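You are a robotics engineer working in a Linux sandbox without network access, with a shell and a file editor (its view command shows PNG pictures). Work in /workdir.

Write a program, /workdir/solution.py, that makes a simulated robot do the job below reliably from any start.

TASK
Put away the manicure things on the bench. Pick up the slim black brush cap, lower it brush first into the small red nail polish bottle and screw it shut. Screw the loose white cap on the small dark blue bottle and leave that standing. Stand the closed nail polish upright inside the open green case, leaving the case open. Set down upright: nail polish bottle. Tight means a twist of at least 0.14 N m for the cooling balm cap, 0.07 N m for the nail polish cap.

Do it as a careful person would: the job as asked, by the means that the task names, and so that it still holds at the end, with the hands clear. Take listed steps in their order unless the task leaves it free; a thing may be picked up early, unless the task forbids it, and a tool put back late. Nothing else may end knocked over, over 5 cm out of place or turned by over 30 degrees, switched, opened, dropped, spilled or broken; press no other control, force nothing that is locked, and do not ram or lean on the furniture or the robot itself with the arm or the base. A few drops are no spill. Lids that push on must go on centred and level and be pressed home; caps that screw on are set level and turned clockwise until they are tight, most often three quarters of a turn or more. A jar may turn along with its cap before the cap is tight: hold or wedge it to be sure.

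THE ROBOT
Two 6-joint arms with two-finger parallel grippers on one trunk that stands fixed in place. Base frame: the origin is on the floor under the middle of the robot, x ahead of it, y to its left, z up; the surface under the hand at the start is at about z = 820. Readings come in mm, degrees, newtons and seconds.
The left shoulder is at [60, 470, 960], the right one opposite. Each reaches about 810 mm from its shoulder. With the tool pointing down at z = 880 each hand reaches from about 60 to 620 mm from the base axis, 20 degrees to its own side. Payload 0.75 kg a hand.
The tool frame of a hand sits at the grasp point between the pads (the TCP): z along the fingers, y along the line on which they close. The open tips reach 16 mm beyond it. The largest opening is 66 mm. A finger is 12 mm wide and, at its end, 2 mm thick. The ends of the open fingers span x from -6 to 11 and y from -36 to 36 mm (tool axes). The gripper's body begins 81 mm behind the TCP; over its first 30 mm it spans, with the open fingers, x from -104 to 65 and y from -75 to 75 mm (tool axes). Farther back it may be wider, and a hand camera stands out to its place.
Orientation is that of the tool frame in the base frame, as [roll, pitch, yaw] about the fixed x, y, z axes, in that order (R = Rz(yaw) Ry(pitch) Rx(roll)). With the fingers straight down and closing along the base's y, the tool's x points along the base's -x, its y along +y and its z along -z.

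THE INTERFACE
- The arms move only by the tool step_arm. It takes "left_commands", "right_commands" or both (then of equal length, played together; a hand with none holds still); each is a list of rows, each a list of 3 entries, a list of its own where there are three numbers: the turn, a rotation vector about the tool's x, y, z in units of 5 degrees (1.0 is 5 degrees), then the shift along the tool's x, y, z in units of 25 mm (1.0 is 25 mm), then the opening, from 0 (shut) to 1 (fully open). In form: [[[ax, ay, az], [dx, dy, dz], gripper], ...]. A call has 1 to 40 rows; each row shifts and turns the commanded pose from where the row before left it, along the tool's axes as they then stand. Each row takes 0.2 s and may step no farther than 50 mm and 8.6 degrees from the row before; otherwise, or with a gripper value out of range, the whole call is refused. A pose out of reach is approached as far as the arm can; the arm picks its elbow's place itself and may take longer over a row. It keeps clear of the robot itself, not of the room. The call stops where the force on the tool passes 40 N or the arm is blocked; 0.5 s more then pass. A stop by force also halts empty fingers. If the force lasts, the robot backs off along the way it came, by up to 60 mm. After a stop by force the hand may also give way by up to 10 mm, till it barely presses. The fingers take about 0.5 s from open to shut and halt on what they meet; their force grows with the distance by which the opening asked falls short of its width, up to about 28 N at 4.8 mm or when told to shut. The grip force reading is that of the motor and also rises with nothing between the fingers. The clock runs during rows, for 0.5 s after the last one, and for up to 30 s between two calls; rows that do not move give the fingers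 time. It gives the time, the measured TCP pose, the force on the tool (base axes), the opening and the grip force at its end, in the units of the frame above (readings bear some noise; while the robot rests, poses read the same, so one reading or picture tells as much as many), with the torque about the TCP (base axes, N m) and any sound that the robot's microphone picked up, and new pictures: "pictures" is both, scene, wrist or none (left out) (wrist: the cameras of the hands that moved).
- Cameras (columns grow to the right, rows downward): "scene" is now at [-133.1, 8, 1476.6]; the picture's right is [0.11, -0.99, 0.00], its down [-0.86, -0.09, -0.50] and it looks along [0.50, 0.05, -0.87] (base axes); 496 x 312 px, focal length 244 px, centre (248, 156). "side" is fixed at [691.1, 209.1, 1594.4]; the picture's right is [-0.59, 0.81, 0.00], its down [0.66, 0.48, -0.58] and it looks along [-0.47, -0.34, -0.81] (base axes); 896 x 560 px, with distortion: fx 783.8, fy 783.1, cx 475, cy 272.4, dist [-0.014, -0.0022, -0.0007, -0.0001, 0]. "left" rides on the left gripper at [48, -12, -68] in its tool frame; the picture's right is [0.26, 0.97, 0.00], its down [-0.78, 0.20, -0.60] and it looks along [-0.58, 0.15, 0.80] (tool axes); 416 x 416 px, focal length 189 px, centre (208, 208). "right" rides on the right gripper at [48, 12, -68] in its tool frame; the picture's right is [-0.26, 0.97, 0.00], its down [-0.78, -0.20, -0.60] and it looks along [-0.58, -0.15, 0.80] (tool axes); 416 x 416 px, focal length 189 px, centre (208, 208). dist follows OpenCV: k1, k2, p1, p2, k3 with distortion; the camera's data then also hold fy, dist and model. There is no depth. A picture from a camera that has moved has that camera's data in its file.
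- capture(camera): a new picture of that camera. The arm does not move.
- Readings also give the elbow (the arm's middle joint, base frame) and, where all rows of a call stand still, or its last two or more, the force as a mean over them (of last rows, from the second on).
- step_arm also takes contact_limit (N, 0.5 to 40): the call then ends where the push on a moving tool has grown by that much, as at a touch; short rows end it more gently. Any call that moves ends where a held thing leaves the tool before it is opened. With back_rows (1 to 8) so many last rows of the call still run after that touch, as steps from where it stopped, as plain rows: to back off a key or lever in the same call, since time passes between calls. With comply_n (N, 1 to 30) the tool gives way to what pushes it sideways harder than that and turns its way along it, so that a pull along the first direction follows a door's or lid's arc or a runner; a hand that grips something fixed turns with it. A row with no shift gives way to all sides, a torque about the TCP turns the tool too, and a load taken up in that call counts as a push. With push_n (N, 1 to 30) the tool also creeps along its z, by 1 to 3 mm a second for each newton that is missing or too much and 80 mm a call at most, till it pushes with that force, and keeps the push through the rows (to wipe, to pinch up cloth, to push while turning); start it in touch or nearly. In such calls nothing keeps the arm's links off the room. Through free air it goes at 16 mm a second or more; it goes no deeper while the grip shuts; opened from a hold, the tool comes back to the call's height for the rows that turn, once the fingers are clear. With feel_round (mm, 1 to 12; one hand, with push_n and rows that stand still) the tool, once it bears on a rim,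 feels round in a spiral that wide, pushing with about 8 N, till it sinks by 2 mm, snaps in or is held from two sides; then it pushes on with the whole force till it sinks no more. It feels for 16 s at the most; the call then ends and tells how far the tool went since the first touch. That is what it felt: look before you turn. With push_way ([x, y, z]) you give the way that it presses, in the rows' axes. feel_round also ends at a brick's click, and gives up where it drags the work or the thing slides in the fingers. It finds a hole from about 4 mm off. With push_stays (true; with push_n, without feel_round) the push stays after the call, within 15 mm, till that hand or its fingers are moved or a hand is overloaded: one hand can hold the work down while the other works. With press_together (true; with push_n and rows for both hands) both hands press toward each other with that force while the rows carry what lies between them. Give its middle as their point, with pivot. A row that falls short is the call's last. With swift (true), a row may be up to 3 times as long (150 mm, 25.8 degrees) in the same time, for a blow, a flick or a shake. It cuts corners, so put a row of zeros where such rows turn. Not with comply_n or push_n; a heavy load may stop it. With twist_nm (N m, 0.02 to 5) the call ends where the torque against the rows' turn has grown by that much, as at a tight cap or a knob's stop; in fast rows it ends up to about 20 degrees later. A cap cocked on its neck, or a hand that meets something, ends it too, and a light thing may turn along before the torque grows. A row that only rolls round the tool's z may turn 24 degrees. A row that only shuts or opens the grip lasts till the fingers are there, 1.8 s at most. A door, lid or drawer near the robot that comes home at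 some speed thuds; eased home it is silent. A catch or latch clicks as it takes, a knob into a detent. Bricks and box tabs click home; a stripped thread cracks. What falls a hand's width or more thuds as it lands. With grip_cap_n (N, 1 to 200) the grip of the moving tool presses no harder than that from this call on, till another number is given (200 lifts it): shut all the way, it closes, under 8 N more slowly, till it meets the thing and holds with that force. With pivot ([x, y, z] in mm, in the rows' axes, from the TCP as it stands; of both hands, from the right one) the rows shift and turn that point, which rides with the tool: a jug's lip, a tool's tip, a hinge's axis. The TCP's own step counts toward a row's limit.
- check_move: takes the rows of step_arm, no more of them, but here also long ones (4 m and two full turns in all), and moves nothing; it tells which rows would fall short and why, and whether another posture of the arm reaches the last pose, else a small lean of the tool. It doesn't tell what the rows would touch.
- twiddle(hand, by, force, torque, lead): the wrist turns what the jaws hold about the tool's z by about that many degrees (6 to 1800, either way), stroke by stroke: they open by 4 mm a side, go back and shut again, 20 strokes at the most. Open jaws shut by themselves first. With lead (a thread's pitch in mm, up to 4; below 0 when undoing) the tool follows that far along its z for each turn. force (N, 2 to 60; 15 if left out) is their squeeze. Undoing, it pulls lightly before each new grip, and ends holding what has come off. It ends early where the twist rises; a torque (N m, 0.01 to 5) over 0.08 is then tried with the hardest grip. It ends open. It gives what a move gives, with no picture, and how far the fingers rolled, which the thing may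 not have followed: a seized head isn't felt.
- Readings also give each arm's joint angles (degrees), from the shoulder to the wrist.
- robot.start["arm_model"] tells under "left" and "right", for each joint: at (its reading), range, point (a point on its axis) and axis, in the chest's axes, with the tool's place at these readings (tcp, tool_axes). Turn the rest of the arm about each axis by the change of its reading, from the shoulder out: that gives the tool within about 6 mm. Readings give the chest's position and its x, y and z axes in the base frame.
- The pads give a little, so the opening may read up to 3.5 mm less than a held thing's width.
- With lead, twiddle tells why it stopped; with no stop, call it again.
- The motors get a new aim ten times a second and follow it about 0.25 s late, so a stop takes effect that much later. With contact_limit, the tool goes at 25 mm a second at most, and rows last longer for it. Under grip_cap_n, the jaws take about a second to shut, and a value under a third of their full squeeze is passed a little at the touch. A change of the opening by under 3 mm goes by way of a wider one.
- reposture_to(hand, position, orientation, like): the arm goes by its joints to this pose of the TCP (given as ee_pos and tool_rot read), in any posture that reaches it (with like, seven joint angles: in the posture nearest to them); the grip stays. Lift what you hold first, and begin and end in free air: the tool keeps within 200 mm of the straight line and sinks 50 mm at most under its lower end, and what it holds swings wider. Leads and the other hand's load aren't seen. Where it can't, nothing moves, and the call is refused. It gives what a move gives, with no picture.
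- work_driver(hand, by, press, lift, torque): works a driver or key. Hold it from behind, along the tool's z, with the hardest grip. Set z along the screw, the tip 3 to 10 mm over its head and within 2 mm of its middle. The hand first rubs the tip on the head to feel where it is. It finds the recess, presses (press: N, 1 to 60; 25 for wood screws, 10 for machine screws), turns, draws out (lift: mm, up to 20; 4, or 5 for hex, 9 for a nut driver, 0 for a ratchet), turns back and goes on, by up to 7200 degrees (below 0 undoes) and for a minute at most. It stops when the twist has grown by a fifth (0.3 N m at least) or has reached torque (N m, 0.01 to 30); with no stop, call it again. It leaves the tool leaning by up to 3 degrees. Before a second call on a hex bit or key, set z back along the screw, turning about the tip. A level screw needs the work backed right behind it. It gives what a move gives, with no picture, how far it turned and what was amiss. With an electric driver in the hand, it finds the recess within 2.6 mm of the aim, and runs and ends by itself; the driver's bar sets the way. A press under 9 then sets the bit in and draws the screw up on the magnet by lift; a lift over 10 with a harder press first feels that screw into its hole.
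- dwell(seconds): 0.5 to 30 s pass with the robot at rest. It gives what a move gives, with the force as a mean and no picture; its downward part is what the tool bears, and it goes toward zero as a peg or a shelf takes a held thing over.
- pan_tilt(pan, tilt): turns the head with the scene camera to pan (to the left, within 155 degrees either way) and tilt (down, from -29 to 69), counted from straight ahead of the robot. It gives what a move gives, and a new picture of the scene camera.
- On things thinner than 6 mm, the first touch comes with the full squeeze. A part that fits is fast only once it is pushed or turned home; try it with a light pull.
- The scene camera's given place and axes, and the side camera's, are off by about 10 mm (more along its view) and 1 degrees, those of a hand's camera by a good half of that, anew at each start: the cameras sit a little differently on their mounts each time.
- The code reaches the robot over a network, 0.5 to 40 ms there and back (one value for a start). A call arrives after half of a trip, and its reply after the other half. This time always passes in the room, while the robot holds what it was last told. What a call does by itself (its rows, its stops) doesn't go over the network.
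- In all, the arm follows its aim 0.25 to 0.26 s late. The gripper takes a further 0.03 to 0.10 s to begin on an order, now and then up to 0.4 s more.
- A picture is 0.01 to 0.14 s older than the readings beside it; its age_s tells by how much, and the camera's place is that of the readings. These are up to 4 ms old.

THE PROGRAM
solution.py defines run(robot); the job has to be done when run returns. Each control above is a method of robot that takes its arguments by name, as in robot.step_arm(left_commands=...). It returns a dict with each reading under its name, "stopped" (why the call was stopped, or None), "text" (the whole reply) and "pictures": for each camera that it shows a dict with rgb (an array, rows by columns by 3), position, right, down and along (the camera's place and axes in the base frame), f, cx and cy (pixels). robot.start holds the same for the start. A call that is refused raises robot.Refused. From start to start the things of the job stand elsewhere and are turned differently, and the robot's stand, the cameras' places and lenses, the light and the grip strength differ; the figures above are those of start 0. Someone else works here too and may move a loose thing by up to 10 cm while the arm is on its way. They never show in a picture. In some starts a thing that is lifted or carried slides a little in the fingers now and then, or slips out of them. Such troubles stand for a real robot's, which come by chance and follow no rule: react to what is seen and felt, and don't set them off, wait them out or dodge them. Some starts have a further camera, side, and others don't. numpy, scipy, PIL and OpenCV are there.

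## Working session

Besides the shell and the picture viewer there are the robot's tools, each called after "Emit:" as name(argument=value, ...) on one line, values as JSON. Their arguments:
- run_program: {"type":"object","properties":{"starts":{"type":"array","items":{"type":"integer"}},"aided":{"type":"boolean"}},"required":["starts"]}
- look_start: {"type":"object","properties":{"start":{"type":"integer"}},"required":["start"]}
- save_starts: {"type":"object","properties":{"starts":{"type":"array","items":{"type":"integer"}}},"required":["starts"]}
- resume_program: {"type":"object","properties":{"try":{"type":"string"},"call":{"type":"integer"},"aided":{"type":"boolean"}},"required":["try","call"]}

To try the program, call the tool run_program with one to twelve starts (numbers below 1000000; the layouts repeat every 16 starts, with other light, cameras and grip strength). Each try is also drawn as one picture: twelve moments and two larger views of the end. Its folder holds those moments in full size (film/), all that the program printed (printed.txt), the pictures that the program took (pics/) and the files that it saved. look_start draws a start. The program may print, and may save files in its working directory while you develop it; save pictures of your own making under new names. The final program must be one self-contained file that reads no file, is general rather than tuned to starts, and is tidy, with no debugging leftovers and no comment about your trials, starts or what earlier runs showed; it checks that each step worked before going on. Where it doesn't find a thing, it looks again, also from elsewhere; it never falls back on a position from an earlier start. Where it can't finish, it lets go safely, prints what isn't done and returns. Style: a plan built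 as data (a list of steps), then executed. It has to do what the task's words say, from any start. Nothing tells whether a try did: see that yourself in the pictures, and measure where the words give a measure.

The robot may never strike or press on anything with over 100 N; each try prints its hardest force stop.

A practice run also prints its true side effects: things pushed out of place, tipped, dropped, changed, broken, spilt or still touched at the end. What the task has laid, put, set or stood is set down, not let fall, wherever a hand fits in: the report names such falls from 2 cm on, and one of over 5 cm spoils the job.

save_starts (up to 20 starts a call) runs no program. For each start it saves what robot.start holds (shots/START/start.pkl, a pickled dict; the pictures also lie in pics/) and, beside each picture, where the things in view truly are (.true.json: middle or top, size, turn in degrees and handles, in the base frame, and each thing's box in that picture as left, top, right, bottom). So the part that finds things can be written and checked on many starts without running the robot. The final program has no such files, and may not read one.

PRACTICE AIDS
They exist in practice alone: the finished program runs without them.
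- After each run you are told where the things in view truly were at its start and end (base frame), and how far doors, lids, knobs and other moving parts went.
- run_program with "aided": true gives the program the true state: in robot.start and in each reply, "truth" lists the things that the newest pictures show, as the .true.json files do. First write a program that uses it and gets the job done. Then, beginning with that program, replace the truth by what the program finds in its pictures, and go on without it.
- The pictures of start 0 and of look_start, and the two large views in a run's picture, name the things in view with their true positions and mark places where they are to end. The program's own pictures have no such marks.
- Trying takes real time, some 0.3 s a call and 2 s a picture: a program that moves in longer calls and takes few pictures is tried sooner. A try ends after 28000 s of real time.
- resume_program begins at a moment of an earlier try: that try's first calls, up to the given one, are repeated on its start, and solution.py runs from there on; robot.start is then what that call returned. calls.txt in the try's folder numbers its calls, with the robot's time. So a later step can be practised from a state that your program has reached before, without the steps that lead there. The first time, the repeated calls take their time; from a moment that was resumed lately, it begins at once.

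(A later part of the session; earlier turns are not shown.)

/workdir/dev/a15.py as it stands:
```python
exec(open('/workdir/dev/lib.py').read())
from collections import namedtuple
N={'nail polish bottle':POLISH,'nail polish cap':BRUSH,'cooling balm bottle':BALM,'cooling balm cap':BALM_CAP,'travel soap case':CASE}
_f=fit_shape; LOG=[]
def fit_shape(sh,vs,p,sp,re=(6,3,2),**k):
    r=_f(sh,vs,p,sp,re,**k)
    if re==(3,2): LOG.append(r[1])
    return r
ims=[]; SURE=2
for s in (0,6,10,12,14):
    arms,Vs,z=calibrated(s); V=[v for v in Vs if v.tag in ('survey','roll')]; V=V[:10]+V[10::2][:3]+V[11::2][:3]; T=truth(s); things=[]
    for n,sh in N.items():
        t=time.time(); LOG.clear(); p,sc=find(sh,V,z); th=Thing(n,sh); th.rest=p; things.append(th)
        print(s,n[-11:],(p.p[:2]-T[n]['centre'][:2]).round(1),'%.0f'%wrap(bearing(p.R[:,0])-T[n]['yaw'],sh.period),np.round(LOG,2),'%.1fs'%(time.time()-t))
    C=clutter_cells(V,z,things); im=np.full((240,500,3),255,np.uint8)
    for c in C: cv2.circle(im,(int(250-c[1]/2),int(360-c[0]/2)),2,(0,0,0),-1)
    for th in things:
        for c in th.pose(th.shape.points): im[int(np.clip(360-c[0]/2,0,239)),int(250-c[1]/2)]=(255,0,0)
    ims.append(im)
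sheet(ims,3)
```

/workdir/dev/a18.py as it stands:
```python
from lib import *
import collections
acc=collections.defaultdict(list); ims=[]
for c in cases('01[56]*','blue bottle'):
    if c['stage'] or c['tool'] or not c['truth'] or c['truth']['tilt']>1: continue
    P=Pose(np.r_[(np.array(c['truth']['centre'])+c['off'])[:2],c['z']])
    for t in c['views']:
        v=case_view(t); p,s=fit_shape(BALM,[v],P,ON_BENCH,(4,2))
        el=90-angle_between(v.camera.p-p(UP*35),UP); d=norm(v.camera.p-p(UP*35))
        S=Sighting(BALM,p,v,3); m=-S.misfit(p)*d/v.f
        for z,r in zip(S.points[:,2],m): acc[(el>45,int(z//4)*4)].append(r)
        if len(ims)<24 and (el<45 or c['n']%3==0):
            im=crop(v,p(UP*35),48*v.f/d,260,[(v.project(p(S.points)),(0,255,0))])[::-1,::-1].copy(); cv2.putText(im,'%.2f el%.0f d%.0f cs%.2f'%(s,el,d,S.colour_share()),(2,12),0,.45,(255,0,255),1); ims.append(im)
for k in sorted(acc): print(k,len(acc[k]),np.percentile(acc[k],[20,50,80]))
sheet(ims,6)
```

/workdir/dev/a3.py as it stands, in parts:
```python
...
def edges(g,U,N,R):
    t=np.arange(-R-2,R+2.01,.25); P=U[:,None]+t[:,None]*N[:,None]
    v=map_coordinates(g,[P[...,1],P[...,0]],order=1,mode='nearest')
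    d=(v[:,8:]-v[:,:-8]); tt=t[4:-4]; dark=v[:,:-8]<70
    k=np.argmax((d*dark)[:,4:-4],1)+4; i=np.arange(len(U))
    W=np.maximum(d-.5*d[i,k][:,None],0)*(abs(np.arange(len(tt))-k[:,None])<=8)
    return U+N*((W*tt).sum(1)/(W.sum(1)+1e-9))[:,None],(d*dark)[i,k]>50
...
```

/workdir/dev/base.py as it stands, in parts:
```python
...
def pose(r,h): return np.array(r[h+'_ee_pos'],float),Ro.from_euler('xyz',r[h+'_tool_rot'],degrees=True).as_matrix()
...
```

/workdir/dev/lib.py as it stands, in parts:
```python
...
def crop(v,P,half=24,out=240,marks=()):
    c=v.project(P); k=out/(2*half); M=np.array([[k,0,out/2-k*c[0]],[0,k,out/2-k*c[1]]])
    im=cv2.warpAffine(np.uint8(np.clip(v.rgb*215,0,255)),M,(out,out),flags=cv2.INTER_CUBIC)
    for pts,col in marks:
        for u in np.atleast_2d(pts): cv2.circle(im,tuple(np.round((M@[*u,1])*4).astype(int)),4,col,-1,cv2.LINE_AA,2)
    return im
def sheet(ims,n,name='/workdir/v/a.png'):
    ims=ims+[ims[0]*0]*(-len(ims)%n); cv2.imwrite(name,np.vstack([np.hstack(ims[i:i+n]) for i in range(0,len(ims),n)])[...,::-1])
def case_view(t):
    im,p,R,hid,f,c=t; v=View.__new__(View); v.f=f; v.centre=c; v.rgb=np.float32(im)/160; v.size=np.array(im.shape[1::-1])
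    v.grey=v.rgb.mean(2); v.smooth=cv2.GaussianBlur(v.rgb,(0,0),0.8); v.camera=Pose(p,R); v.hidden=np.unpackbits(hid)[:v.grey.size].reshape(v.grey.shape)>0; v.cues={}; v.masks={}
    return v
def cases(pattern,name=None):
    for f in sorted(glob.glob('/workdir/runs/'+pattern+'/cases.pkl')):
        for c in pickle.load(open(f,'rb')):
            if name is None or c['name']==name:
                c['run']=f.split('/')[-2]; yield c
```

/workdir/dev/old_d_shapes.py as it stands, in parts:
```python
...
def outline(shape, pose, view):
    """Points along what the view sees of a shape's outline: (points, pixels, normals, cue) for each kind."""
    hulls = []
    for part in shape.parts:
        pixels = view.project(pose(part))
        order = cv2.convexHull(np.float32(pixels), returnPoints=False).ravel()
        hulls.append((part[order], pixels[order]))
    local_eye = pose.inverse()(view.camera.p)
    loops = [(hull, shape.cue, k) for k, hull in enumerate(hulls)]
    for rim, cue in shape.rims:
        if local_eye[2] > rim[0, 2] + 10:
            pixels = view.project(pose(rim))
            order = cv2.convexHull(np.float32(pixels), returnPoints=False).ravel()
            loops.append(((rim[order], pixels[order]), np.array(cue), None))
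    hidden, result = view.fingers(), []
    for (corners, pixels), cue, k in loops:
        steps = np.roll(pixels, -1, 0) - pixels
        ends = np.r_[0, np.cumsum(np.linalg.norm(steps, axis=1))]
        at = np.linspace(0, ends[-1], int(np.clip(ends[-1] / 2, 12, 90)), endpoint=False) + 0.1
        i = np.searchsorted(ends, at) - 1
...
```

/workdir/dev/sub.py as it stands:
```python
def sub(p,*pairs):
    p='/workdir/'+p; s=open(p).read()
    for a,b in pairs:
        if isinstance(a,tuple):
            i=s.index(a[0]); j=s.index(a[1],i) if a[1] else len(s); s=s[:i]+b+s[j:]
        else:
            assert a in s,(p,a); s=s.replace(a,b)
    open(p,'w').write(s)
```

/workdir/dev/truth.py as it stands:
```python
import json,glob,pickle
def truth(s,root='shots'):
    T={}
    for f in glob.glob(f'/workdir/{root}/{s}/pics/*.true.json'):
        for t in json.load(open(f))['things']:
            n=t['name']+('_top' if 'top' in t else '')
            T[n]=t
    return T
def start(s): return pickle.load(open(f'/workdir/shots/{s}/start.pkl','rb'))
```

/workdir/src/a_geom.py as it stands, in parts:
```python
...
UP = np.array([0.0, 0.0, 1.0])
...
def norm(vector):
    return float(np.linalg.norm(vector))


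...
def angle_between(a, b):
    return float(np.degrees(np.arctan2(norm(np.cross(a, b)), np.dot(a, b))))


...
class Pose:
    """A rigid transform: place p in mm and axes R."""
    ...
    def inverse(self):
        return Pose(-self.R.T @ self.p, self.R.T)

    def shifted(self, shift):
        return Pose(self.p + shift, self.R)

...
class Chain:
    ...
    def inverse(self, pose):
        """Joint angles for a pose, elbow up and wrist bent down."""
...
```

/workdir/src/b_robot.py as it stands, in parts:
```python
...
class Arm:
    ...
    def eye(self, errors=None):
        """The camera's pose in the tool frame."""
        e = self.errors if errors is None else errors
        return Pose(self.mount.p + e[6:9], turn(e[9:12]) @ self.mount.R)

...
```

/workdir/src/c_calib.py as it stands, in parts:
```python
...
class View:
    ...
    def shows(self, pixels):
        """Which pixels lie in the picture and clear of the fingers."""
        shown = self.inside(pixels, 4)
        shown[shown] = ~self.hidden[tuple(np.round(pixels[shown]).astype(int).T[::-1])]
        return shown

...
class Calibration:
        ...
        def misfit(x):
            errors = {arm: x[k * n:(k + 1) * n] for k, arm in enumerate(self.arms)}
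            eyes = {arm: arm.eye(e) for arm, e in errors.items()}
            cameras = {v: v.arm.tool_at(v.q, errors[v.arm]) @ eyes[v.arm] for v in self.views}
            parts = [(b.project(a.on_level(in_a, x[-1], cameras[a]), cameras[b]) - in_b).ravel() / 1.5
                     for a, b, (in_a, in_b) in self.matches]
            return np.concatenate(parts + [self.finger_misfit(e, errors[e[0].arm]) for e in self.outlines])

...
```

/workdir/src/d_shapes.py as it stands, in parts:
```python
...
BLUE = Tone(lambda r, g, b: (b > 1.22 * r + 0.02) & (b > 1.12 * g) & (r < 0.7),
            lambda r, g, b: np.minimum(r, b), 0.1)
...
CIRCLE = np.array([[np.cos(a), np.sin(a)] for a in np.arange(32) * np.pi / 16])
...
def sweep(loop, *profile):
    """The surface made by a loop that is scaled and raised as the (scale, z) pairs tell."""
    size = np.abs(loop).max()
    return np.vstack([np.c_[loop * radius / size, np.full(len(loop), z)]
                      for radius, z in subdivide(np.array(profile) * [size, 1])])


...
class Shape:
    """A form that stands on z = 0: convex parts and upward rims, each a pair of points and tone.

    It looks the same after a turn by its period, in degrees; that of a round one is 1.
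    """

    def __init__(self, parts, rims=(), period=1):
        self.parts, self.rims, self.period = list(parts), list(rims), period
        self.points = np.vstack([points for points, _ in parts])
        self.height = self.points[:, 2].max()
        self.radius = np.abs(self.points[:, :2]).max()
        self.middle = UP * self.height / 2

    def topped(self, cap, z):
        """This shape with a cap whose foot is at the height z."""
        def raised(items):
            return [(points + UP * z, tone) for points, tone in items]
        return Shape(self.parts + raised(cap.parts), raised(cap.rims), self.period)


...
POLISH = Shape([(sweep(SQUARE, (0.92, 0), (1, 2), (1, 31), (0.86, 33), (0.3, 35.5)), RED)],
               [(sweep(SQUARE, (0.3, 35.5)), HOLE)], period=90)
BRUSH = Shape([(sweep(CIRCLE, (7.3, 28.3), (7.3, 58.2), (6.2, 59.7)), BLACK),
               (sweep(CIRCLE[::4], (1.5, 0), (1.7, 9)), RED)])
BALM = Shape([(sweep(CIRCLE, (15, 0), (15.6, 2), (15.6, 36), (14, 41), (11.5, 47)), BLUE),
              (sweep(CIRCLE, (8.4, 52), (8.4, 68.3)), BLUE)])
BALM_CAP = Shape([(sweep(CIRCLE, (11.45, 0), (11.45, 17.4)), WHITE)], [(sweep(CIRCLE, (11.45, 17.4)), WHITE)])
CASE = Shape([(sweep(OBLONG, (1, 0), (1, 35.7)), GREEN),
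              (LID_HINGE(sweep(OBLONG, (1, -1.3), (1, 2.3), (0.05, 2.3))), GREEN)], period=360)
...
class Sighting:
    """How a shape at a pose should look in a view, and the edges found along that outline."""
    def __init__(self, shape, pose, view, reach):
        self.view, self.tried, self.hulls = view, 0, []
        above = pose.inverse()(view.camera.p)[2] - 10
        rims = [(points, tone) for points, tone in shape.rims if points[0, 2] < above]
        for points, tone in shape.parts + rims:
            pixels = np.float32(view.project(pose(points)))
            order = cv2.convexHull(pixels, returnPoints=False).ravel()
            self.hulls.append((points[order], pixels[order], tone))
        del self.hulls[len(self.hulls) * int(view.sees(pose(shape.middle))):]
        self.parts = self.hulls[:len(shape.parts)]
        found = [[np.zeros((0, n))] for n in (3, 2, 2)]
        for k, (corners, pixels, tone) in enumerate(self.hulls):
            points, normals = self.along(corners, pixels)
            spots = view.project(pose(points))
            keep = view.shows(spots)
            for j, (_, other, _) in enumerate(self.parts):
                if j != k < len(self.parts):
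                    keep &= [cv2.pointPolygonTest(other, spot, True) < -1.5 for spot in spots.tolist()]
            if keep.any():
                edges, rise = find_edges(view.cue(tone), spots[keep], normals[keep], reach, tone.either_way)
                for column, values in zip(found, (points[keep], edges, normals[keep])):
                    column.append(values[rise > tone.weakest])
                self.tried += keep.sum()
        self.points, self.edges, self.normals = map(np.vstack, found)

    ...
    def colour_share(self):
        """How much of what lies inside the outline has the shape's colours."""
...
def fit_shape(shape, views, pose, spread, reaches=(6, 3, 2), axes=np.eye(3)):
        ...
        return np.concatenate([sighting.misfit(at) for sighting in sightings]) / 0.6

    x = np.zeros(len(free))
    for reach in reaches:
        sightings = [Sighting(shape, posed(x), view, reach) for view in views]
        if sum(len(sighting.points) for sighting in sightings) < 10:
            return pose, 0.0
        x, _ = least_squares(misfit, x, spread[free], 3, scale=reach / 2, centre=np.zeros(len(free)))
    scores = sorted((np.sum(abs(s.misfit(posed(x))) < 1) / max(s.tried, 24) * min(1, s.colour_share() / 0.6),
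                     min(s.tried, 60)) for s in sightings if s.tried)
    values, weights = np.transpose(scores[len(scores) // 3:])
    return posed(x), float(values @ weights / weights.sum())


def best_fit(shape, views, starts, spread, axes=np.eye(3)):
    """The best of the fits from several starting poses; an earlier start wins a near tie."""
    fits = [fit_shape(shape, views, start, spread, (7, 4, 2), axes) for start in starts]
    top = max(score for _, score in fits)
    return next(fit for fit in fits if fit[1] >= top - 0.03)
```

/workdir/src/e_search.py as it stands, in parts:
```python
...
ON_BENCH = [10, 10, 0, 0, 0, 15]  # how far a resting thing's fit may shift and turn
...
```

View /workdir/v/a.png

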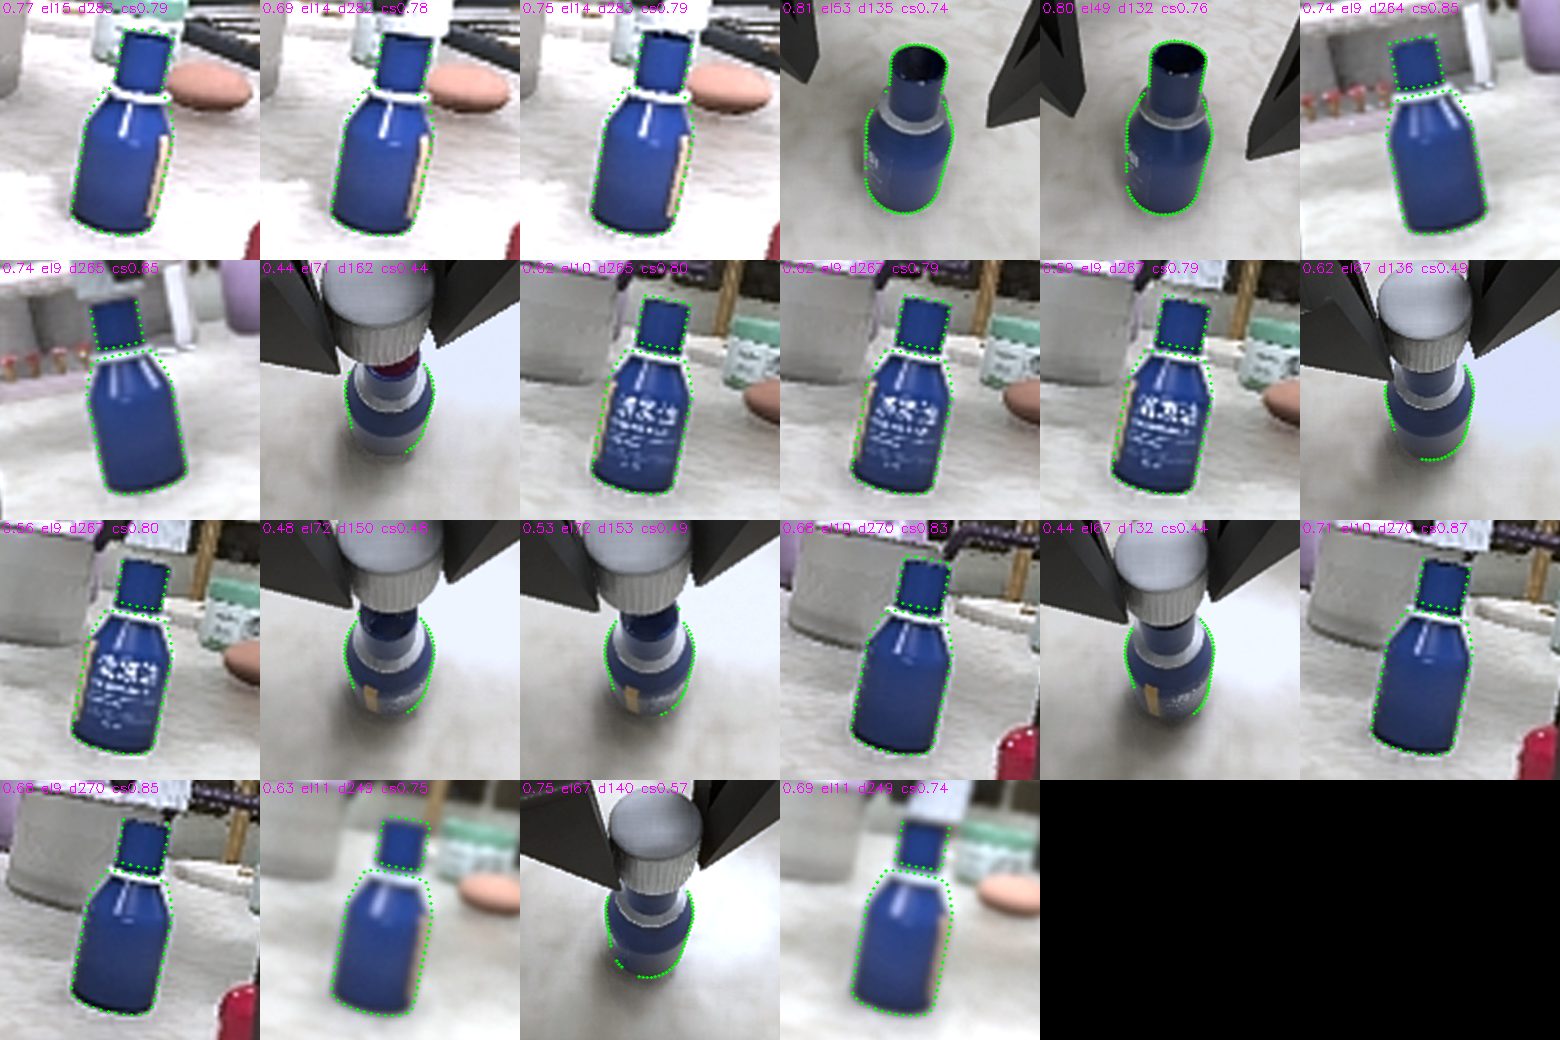

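```bash
cd /workdir/dev; python3 - <<'EOF'
from sub import sub
sub('src/d_shapes.py',
 ('(15, 0), (15.6, 2), (15.6, 36), (14, 41), (11.5, 47)','(15, 0), (15.4, 2), (15.5, 34.5), (9.6, 45.6)'),
 ('(8.4, 52), (8.4, 68.3)','(8.4, 50.4), (8.4, 67.8)'),
 ('s.colour_share() / 0.6','s.colour_share() / 0.45'))
EOF
cat > a19.py <<'EOF'
from lib import *
import collections
SH={'blue bottle':(BALM,BALM_CAP,(56.3,53)),'nail polish':(POLISH,BRUSH,(10,8)),'white cap':(BALM_CAP,),'brush cap':(BRUSH,),'green case':(CASE,)}
res=collections.defaultdict(list)
for c in cases(sys.argv[1],sys.argv[2] if len(sys.argv)>2 else None):
    S=SH[c['name']]; sh=S[0] if not c['stage'] else S[0].topped(S[1],S[2][c['stage']>=2])
    V=[case_view(t) for t in c['views']]; P=Pose(c['p'],c['R'])
    if c['tool']: p,s=best_fit(sh,V,[P.shifted(-UP*k) for k in (0,7,14,21,28)],[3,0.7,5,1,5,3],c['tool'][1])
    else: p,s=best_fit(sh,V,[P],ON_BENCH)
    e=p(UP*S[0].height/2)-c['truth']['centre']-c['off'] if c['truth'] else np.zeros(3)
    res[c['name'],bool(c['tool']),c['stage']>0,len(V)].append('%.2f(%.1f %.1f)'%(s,norm(e[:2]),e[2]))
for k in sorted(res): print(k,' '.join(sorted(res[k])[:12]))
EOF
python3 a19.py '01[56]*'; python3 a18.py | grep -E ", (3|4|5|6)[0-9]\)"
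```

```text
('blue bottle', False, False, 1) 0.25(3.7 -0.1) 0.27(4.0 -0.1) 0.28(3.8 -0.1) 0.38(2.2 -0.1) 0.38(3.3 -25.1) 0.49(4.3 -0.1) 0.51(5.0 -0.1) 0.51(5.2 -0.1) 0.60(0.9 -0.1) 0.65(1.7 -0.1) 0.66(1.8 -0.1) 0.68(0.6 -0.1)
('blue bottle', False, False, 2) 0.56(2.9 -0.1) 0.67(0.5 -0.1) 0.68(0.7 -0.1) 0.71(0.3 -0.1) 0.74(0.6 -0.1) 0.75(0.4 -0.1) 0.76(0.6 -0.1) 0.78(1.8 -0.1) 0.79(1.2 -0.1) 0.82(1.4 -0.1) 0.85(0.6 -0.1) 0.85(0.7 -0.1)
('blue bottle', False, True, 1) 0.59(1.3 -0.1) 0.59(1.5 -0.1) 0.73(1.8 -0.1) 0.91(0.4 -0.4)
('blue bottle', True, False, 1) 0.88(1.0 1.1) 0.90(0.3 0.3) 0.91(0.8 0.4)
('blue bottle', True, True, 1) 0.27(27.2 18.3) 0.71(1.5 0.2)
('blue bottle', True, True, 2) 0.20(13.9 -10.3) 0.24(14.1 -33.9) 0.24(14.1 -34.1) 0.24(8.5 -17.1) 0.25(8.2 -17.4) 0.26(13.7 -35.2) 0.26(7.9 -17.3) 0.29(13.5 -32.1) 0.29(7.8 -19.0) 0.32(7.5 -18.9) 0.67(1.2 0.8) 0.84(0.6 -0.0)
('brush cap', False, False, 1) 0.95(0.3 -0.1) 0.98(1.9 -0.1) 0.98(2.1 -0.1) 1.00(0.9 -0.1) 1.00(0.9 -0.1)
('brush cap', True, False, 2) 0.38(2.2 -0.2) 0.49(1.1 -2.8) 0.50(1.1 -1.3) 0.51(1.3 -2.3) 0.53(1.6 -0.1) 0.55(1.3 -1.3) 0.62(0.2 -0.4) 0.63(0.7 -0.5) 0.66(0.7 -1.2) 0.68(0.5 -0.3) 0.68(1.2 -1.1) 0.71(2.0 -1.7)
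('green case', False, False, 1) 0.99(2.8 30.6)
('nail polish', False, False, 1) 0.70(0.9 0.8) 0.71(0.2 0.8) 0.74(1.1 0.8) 0.76(1.9 0.8) 0.77(0.6 0.8) 0.77(1.4 0.8) 0.85(0.6 0.8) 0.85(1.8 0.8) 0.89(0.4 0.8) 0.91(1.1 0.8) 0.92(0.6 0.8)
('nail polish', False, False, 2) 0.67(0.8 0.8) 0.67(0.8 0.8) 0.67(1.0 0.8) 0.67(1.2 0.8) 0.70(1.0 0.8) 0.72(0.9 0.8) 0.77(0.2 0.8) 0.77(0.8 0.8) 0.79(1.9 0.8) 0.79(1.9 0.8) 0.80(0.1 0.8) 0.81(0.2 0.8)
('nail polish', False, True, 1) 0.63(1.0 0.8) 0.71(1.3 0.8) 0.74(0.8 0.8) 0.74(3.0 -0.2) 0.90(0.8 0.8) 0.92(1.2 0.8) 0.99(0.9 0.8)
('nail polish', True, False, 1) 0.69(1.4 1.7) 0.70(1.5 2.4) 0.92(0.7 -1.8)
('nail polish', True, True, 1) 0.73(2.8 -1.1) 0.78(2.3 -1.2) 0.84(1.5 1.8) 0.91(0.4 0.8) 0.98(1.2 1.9) 0.99(2.5 2.5)
('nail polish', True, True, 2) 0.60(1.2 -1.0) 0.62(1.1 -0.4) 0.65(0.9 0.7) 0.76(0.3 0.3) 0.80(0.9 1.0) 0.83(0.2 1.2) 0.83(0.8 -0.2) 0.84(1.1 -0.8) 0.84(1.9 -0.7) 0.85(0.6 0.8)
('white cap', False, False, 1) 0.89(0.5 -0.3) 0.91(2.3 -0.3) 0.92(0.4 -0.3) 0.92(0.8 -0.3) 0.92(1.0 -0.3)
('white cap', True, False, 2) 0.74(1.4 -1.8) 0.76(1.3 -1.6) 0.80(0.6 0.7) 0.80(0.7 0.7) 0.81(0.6 -0.1) 0.83(0.4 -0.1) 0.83(1.1 0.5) 0.86(1.2 -1.0) 0.88(0.5 -0.5) 0.89(1.2 -1.2) 0.90(1.5 -2.2) 0.91(1.3 -2.4)
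(False, 32) 40 [-3.55 -0.32 -0.02]
(False, 36) 51 [-0.52 -0.28 -0.1 ]
(False, 40) 42 [-0.53 -0.29 -0.14]
(False, 44) 104 [-1.26 -0.59 -0.06]
(False, 48) 87 [-0.17  0.1   0.6 ]
(False, 52) 34 [-0.35 -0.11  0.1 ]
(False, 56) 50 [-0.35 -0.05  0.19]
(False, 60) 34 [-0.28 -0.04  0.3 ]
(False, 64) 83 [-0.93 -0.34  0.02]
(True, 32) 601 [-0.07  0.11  0.34]
(True, 36) 14 [0.36 0.75 1.73]
(True, 40) 6 [2.14 2.23 2.43]
(True, 52) 18 [-0.51 -0.1   2.06]
(True, 56) 26 [-0.04  0.07  0.34]
(True, 60) 28 [-0.07  0.09  0.16]
(True, 64) 181 [-0.16  0.04  0.22]
```

```bash
cd /workdir/dev; cat > a20.py <<'EOF'
from lib import *
ims=[]
for c in cases('01[56]*','blue bottle'):
    if c['stage'] or c['tool']: continue
    V=[case_view(t) for t in c['views']]; P=Pose(c['p'],c['R'])
    p,s=best_fit(BALM,V,[P],ON_BENCH); e=p(UP*34)-c['truth']['centre']-c['off']
    if s<0.66 or norm(e[:2])>1.3:
        v=V[0]; d=norm(v.camera.p-p(UP*35)); S=Sighting(BALM,p,v,2); m=abs(S.misfit(p))<1
        v.rgb=v.rgb*np.where(v.hidden[...,None],[.7,1,.7],1)
        im=crop(v,p(UP*35),34*v.f/d,300,[(S.edges[m],(0,255,0)),(S.edges[~m],(255,0,0))])[::-1,::-1].copy(); cv2.putText(im,'%s %d n%d %.2f %s'%(c['run'][-1],c['n'],len(V),s,e[:2].round(1)),(2,12),0,.45,(255,0,255),1); ims.append(im)
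sheet(ims[:15],5)
EOF
python3 a20.py
```

```text
(no output)
```

View /workdir/v/a.png

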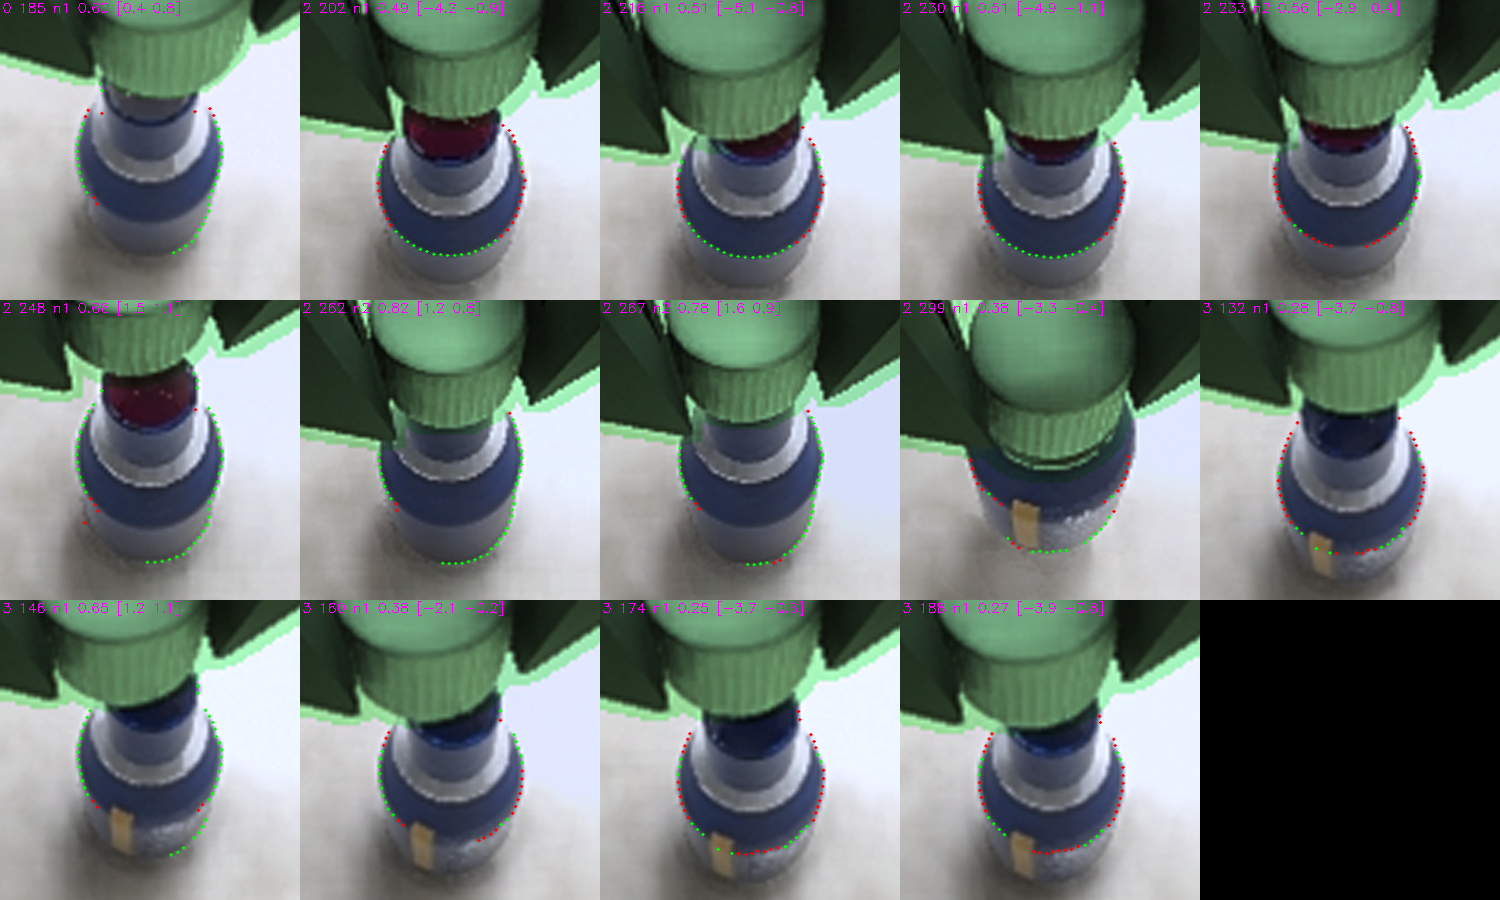

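```bash
cd /workdir/dev; python3 - <<'EOF'
from sub import sub
sub('src/d_shapes.py',
 ('''    It looks the same after a turn by its period, in degrees; that of a round one is 1.
    """

    def __init__(self, parts, rims=(), period=1):
        self.parts, self.rims, self.period = list(parts), list(rims), period
''','''    It looks the same after a turn by its period, in degrees; that of a round one is 1.
    Glossy sides mirror the bench when seen from above; then only the first part's crown shows.
    """

    def __init__(self, parts, rims=(), period=1, crown=None):
        self.parts, self.rims, self.period = list(parts), list(rims), period
        self.crown = crown or self.parts[0]
'''),
 ('raised(cap.rims), self.period)','raised(cap.rims), self.period, self.crown)'),
 ('(8.4, 67.8)), BLUE)])','(8.4, 67.8)), BLUE)],\n             crown=(sweep(CIRCLE, (15.5, 34.5), (9.6, 45.6)), BLUE))'),
 ('''        above = pose.inverse()(view.camera.p)[2] - 10
        rims = [(points, tone) for points, tone in shape.rims if points[0, 2] < above]
        for points, tone in shape.parts + rims:
''','''        eye = pose.inverse()(view.camera.p)
        core = shape.crown if angle_between(eye - shape.middle, UP) < 31 else shape.parts[0]
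        rims = [(points, tone) for points, tone in shape.rims if points[0, 2] < eye[2] - 10]
        for points, tone in [core] + shape.parts[1:] + rims:
'''))
EOF
python3 a19.py '01[56]*' 'blue bottle'; python3 a15.py 2>&1 | tail -30 | cut -c1-200
```

```text
('blue bottle', False, False, 1) 0.65(2.2 -25.1) 0.82(0.4 -0.1) 0.84(1.9 -0.1) 0.85(0.3 -0.1) 0.85(1.9 -0.1) 0.87(0.4 -0.1) 0.87(0.6 -0.1) 0.87(0.8 -0.1) 0.87(2.0 -0.1) 0.88(2.0 -0.1) 0.89(0.6 -0.1) 0.90(0.6 -0.1)
('blue bottle', False, False, 2) 0.50(1.5 -0.1) 0.54(1.8 -0.1) 0.77(1.2 -0.1) 0.81(0.4 -0.1) 0.86(0.5 -0.1) 0.87(2.3 -0.1) 0.88(1.9 -0.1) 0.89(0.8 -0.1) 0.89(1.7 -0.1) 0.91(0.8 -0.1) 0.91(1.8 -0.1) 0.92(0.6 -0.1)
('blue bottle', False, True, 1) 0.69(1.7 -0.1) 0.72(1.4 -0.1) 0.73(1.8 -0.1) 0.91(0.4 -0.4)
('blue bottle', True, False, 1) 0.88(1.0 1.1) 0.90(0.3 0.3) 0.91(0.8 0.4)
('blue bottle', True, True, 1) 0.29(25.9 30.5) 0.71(1.5 0.2)
('blue bottle', True, True, 2) 0.23(13.9 -34.5) 0.26(14.1 -33.8) 0.27(8.6 -17.8) 0.28(14.1 -34.0) 0.29(8.0 -19.5) 0.30(13.6 -35.2) 0.30(7.6 -18.9) 0.30(7.8 -19.9) 0.32(7.5 -19.0) 0.33(13.5 -32.1) 0.74(1.4 0.3) 0.78(0.7 -0.3)
0 lish bottle [-0.8 -3.5] -3 [0.98 0.07 0.05 0.07 0.08] 0.3s
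0  polish cap [-1.8 -3.1] 0 [0.23 0.98 0.11 0.16 0.11] 0.1s
0 balm bottle [ 0.4 -3.1] 0 [0.57 0.94 0.   0.  ] 0.1s
0 ng balm cap [ 0.2 -2.2] 0 [0.92 0.54 0.29 0.3  0.56] 0.2s
0 l soap case [ 2.6 -2.4] -0 [0.8 0. ] 0.4s
6 lish bottle [-1.   2.2] -2 [0.98 0.05 0.05 0.04 0.05] 0.3s
6  polish cap [-1.6  2.1] 0 [0.05 0.   0.84 0.02 0.04] 0.1s
6 balm bottle [-1.8  1.8] 0 [0.6  0.9  0.6  0.12 0.  ] 0.1s
6 ng balm cap [-1.4  1.8] 0 [0.94 0.37 0.43 0.25 0.21] 0.2s
6 l soap case [-1.7  1.5] 0 [0.79] 0.2s
10 lish bottle [-1.8  2.1] 1 [0.95 0.07 0.06 0.06 0.06] 0.3s
10  polish cap [-2.2  1.7] 0 [0.99 0.14 0.03 0.06 0.13] 0.1s
10 balm bottle [-2.9  1.4] 0 [0.88 0.51] 0.1s
10 ng balm cap [-2.8  1.7] 0 [0.91 0.63 0.24 0.26 0.47] 0.2s
10 l soap case [-2.9  2. ] -0 [0.76 0.02] 0.3s
12 lish bottle [3.8 0.4] 3 [0.97 0.04 0.04 0.04 0.04] 0.3s
12  polish cap [ 3.9 -0.4] 0 [0.97 0.18 0.04 0.06 0.12] 0.1s
12 balm bottle [3.4 0.4] 0 [0.87 0.55] 0.1s
12 ng balm cap [3.2 0.1] 0 [0.92 0.36 0.47 0.17 0.47] 0.2s
12 l soap case [3.2 0.9] 0 [0.9] 0.2s
14 lish bottle [-0.8  5.3] 2 [0.98 0.08 0.09 0.08 0.07] 0.3s
14  polish cap [-0.5  5.3] 0 [0.99 0.15 0.13 0.12 0.09] 0.1s
14 balm bottle [-2.9  5.4] 0 [0.9  0.55 0.01 0.05] 0.1s
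14 ng balm cap [-1.9  4.4] 0 [0.96 0.58 0.21 0.45 0.51] 0.2s
14 l soap case [-1.9  5.2] 1 [0.78 0.  ] 0.3s
```

```bash
cd /workdir; sed -n '/make room for the blue/,$p' runs/016_start2/log.txt | grep -v "==" | cut -c1-160 | awk -F'[][ ]' '$2>=258' | head -50
```

```text
[260 401s]   settle r [449.7 -87.6  88.7] q6 -169 F[-2. -3.  2.] w21.6 off [ 0.7  0.6 -0.1]
[262 401s]  fit 0.85 white cap [447.2 -89.   73.3] tilt0.6 inhand[-2.9 -0.  -2.4] a2.2 w21.6 | err[ 1.1  0.5 -1. ] tilt2 yaw75.0 
[262 401s]  fit 0.62 blue bottle [446.1 -89.7   0. ] tilt0.0 | err[1.1 0.8 0.1] tilt0 yaw-103.0 
[265 404s]   settle r [448.9 -88.6  87.7] q6 -169 F[-18. -18.  -6.] w21.6 off [ 0.2 -0.3 -0. ]
[267 404s]  fit 0.88 white cap [446.2 -90.1  72.2] tilt0.2 inhand[-2.9 -0.  -2.4] a2.2 w21.6 | err[ 1.2  0.4 -1.1] tilt3 yaw75.0 
[267 404s]  fit 0.61 blue bottle [446.6 -89.6   0. ] tilt0.0 | err[1.6 0.9 0.1] tilt0 yaw-103.0 
[270 406s]   settle r [449.4 -88.4  80.4] q6 -169 F[0. 1. 3.] w21.6 off [ 0.2 -0.1  0.6]
[270 406s]   settle r [449.4 -88.4  80.4] q6 -169 F[0. 1. 3.] w21.6 off [ 0.2 -0.1  1.6]
[272 408s]   lower True r [450.2 -87.9  71. ] q6 -169 F[18. 19. 12.] w21.6
[274 408s]  fit 0.74 white cap [447.7 -89.1  55.4] tilt1.3 inhand[-2.9 -0.  -2.3] a2.6 w21.6 | err[ 0.6  1.3 -1.9] tilt2 yaw75.0 
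[275 410s]   grip r [448.1 -90.   66.1] q6 -169 F[10. 10.  5.] w40.7
[277 412s]  fit 0.60 blue bottle [446.1 -90.6   0. ] tilt0.0 | err[1.1 0.9 0.1] tilt0 yaw-103.0 
[277 412s]  plan blue bottle 0.01 right lean0 q6 -170 h67 0.0s
[278 418s]   travel l [294.1 378.2 201.2] q6 -6 F[11. -5.  3.] w66.1 off [ 4.1 -1.8  1.2] 0.1s
[279 419s]   travel r [446.  -90.7 127.1] q6 -170 F[24. 25.  4.] w40.7 off [-0.1 -0.1 -7.2] 0.0s
[280 419s]  fit 0.58 blue bottle [445.9 -90.7   0. ] tilt0.0 | err[0.9 0.9 0.1] tilt0 yaw-103.0 
[280 419s]   settle r [446.  -90.7 127.1] q6 -170 F[24. 25.  4.] w40.7 off [ 0.1 -0.  -7.2]
[282 421s]   settle r [445.6 -90.6  81.1] q6 -171 F[20. 20.  1.] w40.7 off [-0.3  0.  -2.2]
[287 425s]   settle r [445.9 -91.1  74.9] q6 -171 F[-9. -9. -7.] w40.7 off [-0.  -0.4  0.6]
[288 426s]   grip r [446.3 -91.   75.5] q6 -171 F[-8. -9. -1.] w21.8
[289 433s]   travel l [278.3 -54.4  64.1] q6 91 F[-0. -1.  5.] w66.1 off [ 3.7  1.9 -5.9] 0.1s
[291 443s]   twist 337 r [455.4 -87.8  71. ] q6 166 F[ 1. -1. 12.] w21.8 False T 0.10 26.0 100.0
[295 445s] TROUBLE the thread of the white cap did not take
[296 451s]   travel l [288.6 378.5 199.6] q6 -5 F[11. -5.  3.] w66.1 off [-1.4 -1.5 -0.4] 0.1s
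[297 459s] STOP stopped in row 31 (right hand): the force on the tool passed its limit at 40 N (the readings are from after the stop); the commanded pose is now
[297 459s]   travel r [449.5 -90.1 173.3] q6 -15 F[14. 15.  7.] w21.8 off [ 3.4  1.  68.3] 0.8s
[297 459s] TROUBLE a move was stopped in row 31 (right hand): the force on the tool passed its limit at 40 N (the readings are from after the stop); the command
[298 464s]   travel r [445.9 -91.7  95.7] q6 -169 F[22. 22.  1.] w21.8 off [-0.3 -0.6 -9.3] 0.2s
[299 464s]  search False 1 blue bottle [450.5 -90.6   0. ] tilt0.0 | err[  4.5   3.  -24.9] tilt2 yaw145.0
[299 464s]  fit 0.41 blue bottle [450.5 -90.6   0. ] tilt0.0 | err[  4.5   3.  -24.9] tilt2 yaw145.0 FAIL
[299 464s] TROUBLE the blue bottle is not where it was
```

```bash
cd /workdir; grep "blue bottle" runs/015_start0/log.txt | grep yaw | sed -n '1p;$p' | cut -c1-160; tail -22 runs/015_start0/log.txt | cut -c1-150
```

```text
[24 24s]  search True 16 blue bottle [430.3 -15.8   0. ] tilt0.0 | err[ 0.3 -3.8  2.4] tilt0 yaw-52.0
[300 436s]  fit 0.67 blue bottle [430.5 -12.9   0. ] tilt0.0 | err[0.5 1.7 0.1] tilt0 yaw-27.0 
[296 431s]   settle r [427.9 -22.4  76.1] q6 -93 F[3. 3. 3.] w22.0 off [-0.4  0.4  0.5]
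[297 432s]   lower True r [428.4 -21.9  69.1] q6 -95 F[2. 0. 5.] w22.0
[298 434s]   grip r [428.5 -21.8  69.3] q6 -95 F[-5. -3. -0.] w41.3
[300 436s]  fit 0.67 blue bottle [430.5 -12.9   0. ] tilt0.0 | err[0.5 1.7 0.1] tilt0 yaw-27.0 
[300 436s] == stand the nail polish in the case
[300 436s]  plan nail polish 0.16 left lean12 q6 -7 h53 1.0s
[301 442s]   travel r [ 288.8 -381.1  204.3] q6 -1 F[9. 4. 3.] w41.3 off [-1.2 -1.1  4.3] 0.1s
[302 447s]   travel l [314.7 -54.8 118.6] q6 -7 F[  6. -11.   6.] w33.1 off [5.6 1.3 0. ] 0.2s
[303 447s]  fit 0.90 nail polish [315.1 -68.4   0. ] tilt0.0 | err[0.1 1.2 0.8] tilt0 yaw104.0 
[305 449s]   settle l [308.6 -53.7 114.2] q6 -8 F[-4. 11. -8.] w33.1 off [-0.9  2.  -4.3]
[307 452s]   settle l [313.2 -65.8  67.9] q6 -8 F[ 2. -4.  5.] w33.1 off [-0.6 -0.5 -0.8]
[310 454s]   settle l [314.3 -67.2  60.9] q6 -8 F[-12.  22.  -2.] w33.1 off [-0.2 -0.1  1.1]
[311 455s]   grip l [314.6 -67.3  60.9] q6 -8 F[-10.  19.  -0.] w13.9
[313 463s]   travel l [341.1 159.8 132. ] q6 -4 F[ 2. -2.  6.] w13.9 off [-0.  -1.1 10.1] 0.4s
[314 463s]  fit 0.99 nail polish [342.3 157.6  73.8] tilt4.1 inhand[ 2.5 -0.7 -2. ] a8.9 w13.9 | err[1.4 2.1 2.5] tilt2 yaw125.0 
[314 463s]  fit 0.99 green case [341.5 157.6   0. ] tilt0.0 | err[2.5 1.3 0. ] tilt0 yaw179.0 
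[315 466s]   settle l [340.  162.   68.8] q6 -4 F[ 1. -3.  6.] w13.9 off [-0.4 -0.9  0.6]
[318 468s]   lower False l [341.6 161.4  63.9] q6 -5 F[ 11. -13.  14.] w13.9
[319 470s]   grip l [338.2 166.9  57.5] q6 -5 F[ 3. -5.  6.] w32.8
[321 472s]  fit 0.73 nail polish [343.  158.6   3. ] tilt0.0 | err[ 3.   0.2 -0.2] tilt0 yaw124.0 
[322 475s]   travel l [290.2 382.  203.4] q6 -7 F[10. -5.  4.] w32.8 off [0.2 2.  3.4] 0.0s
[322 475s] DONE
```

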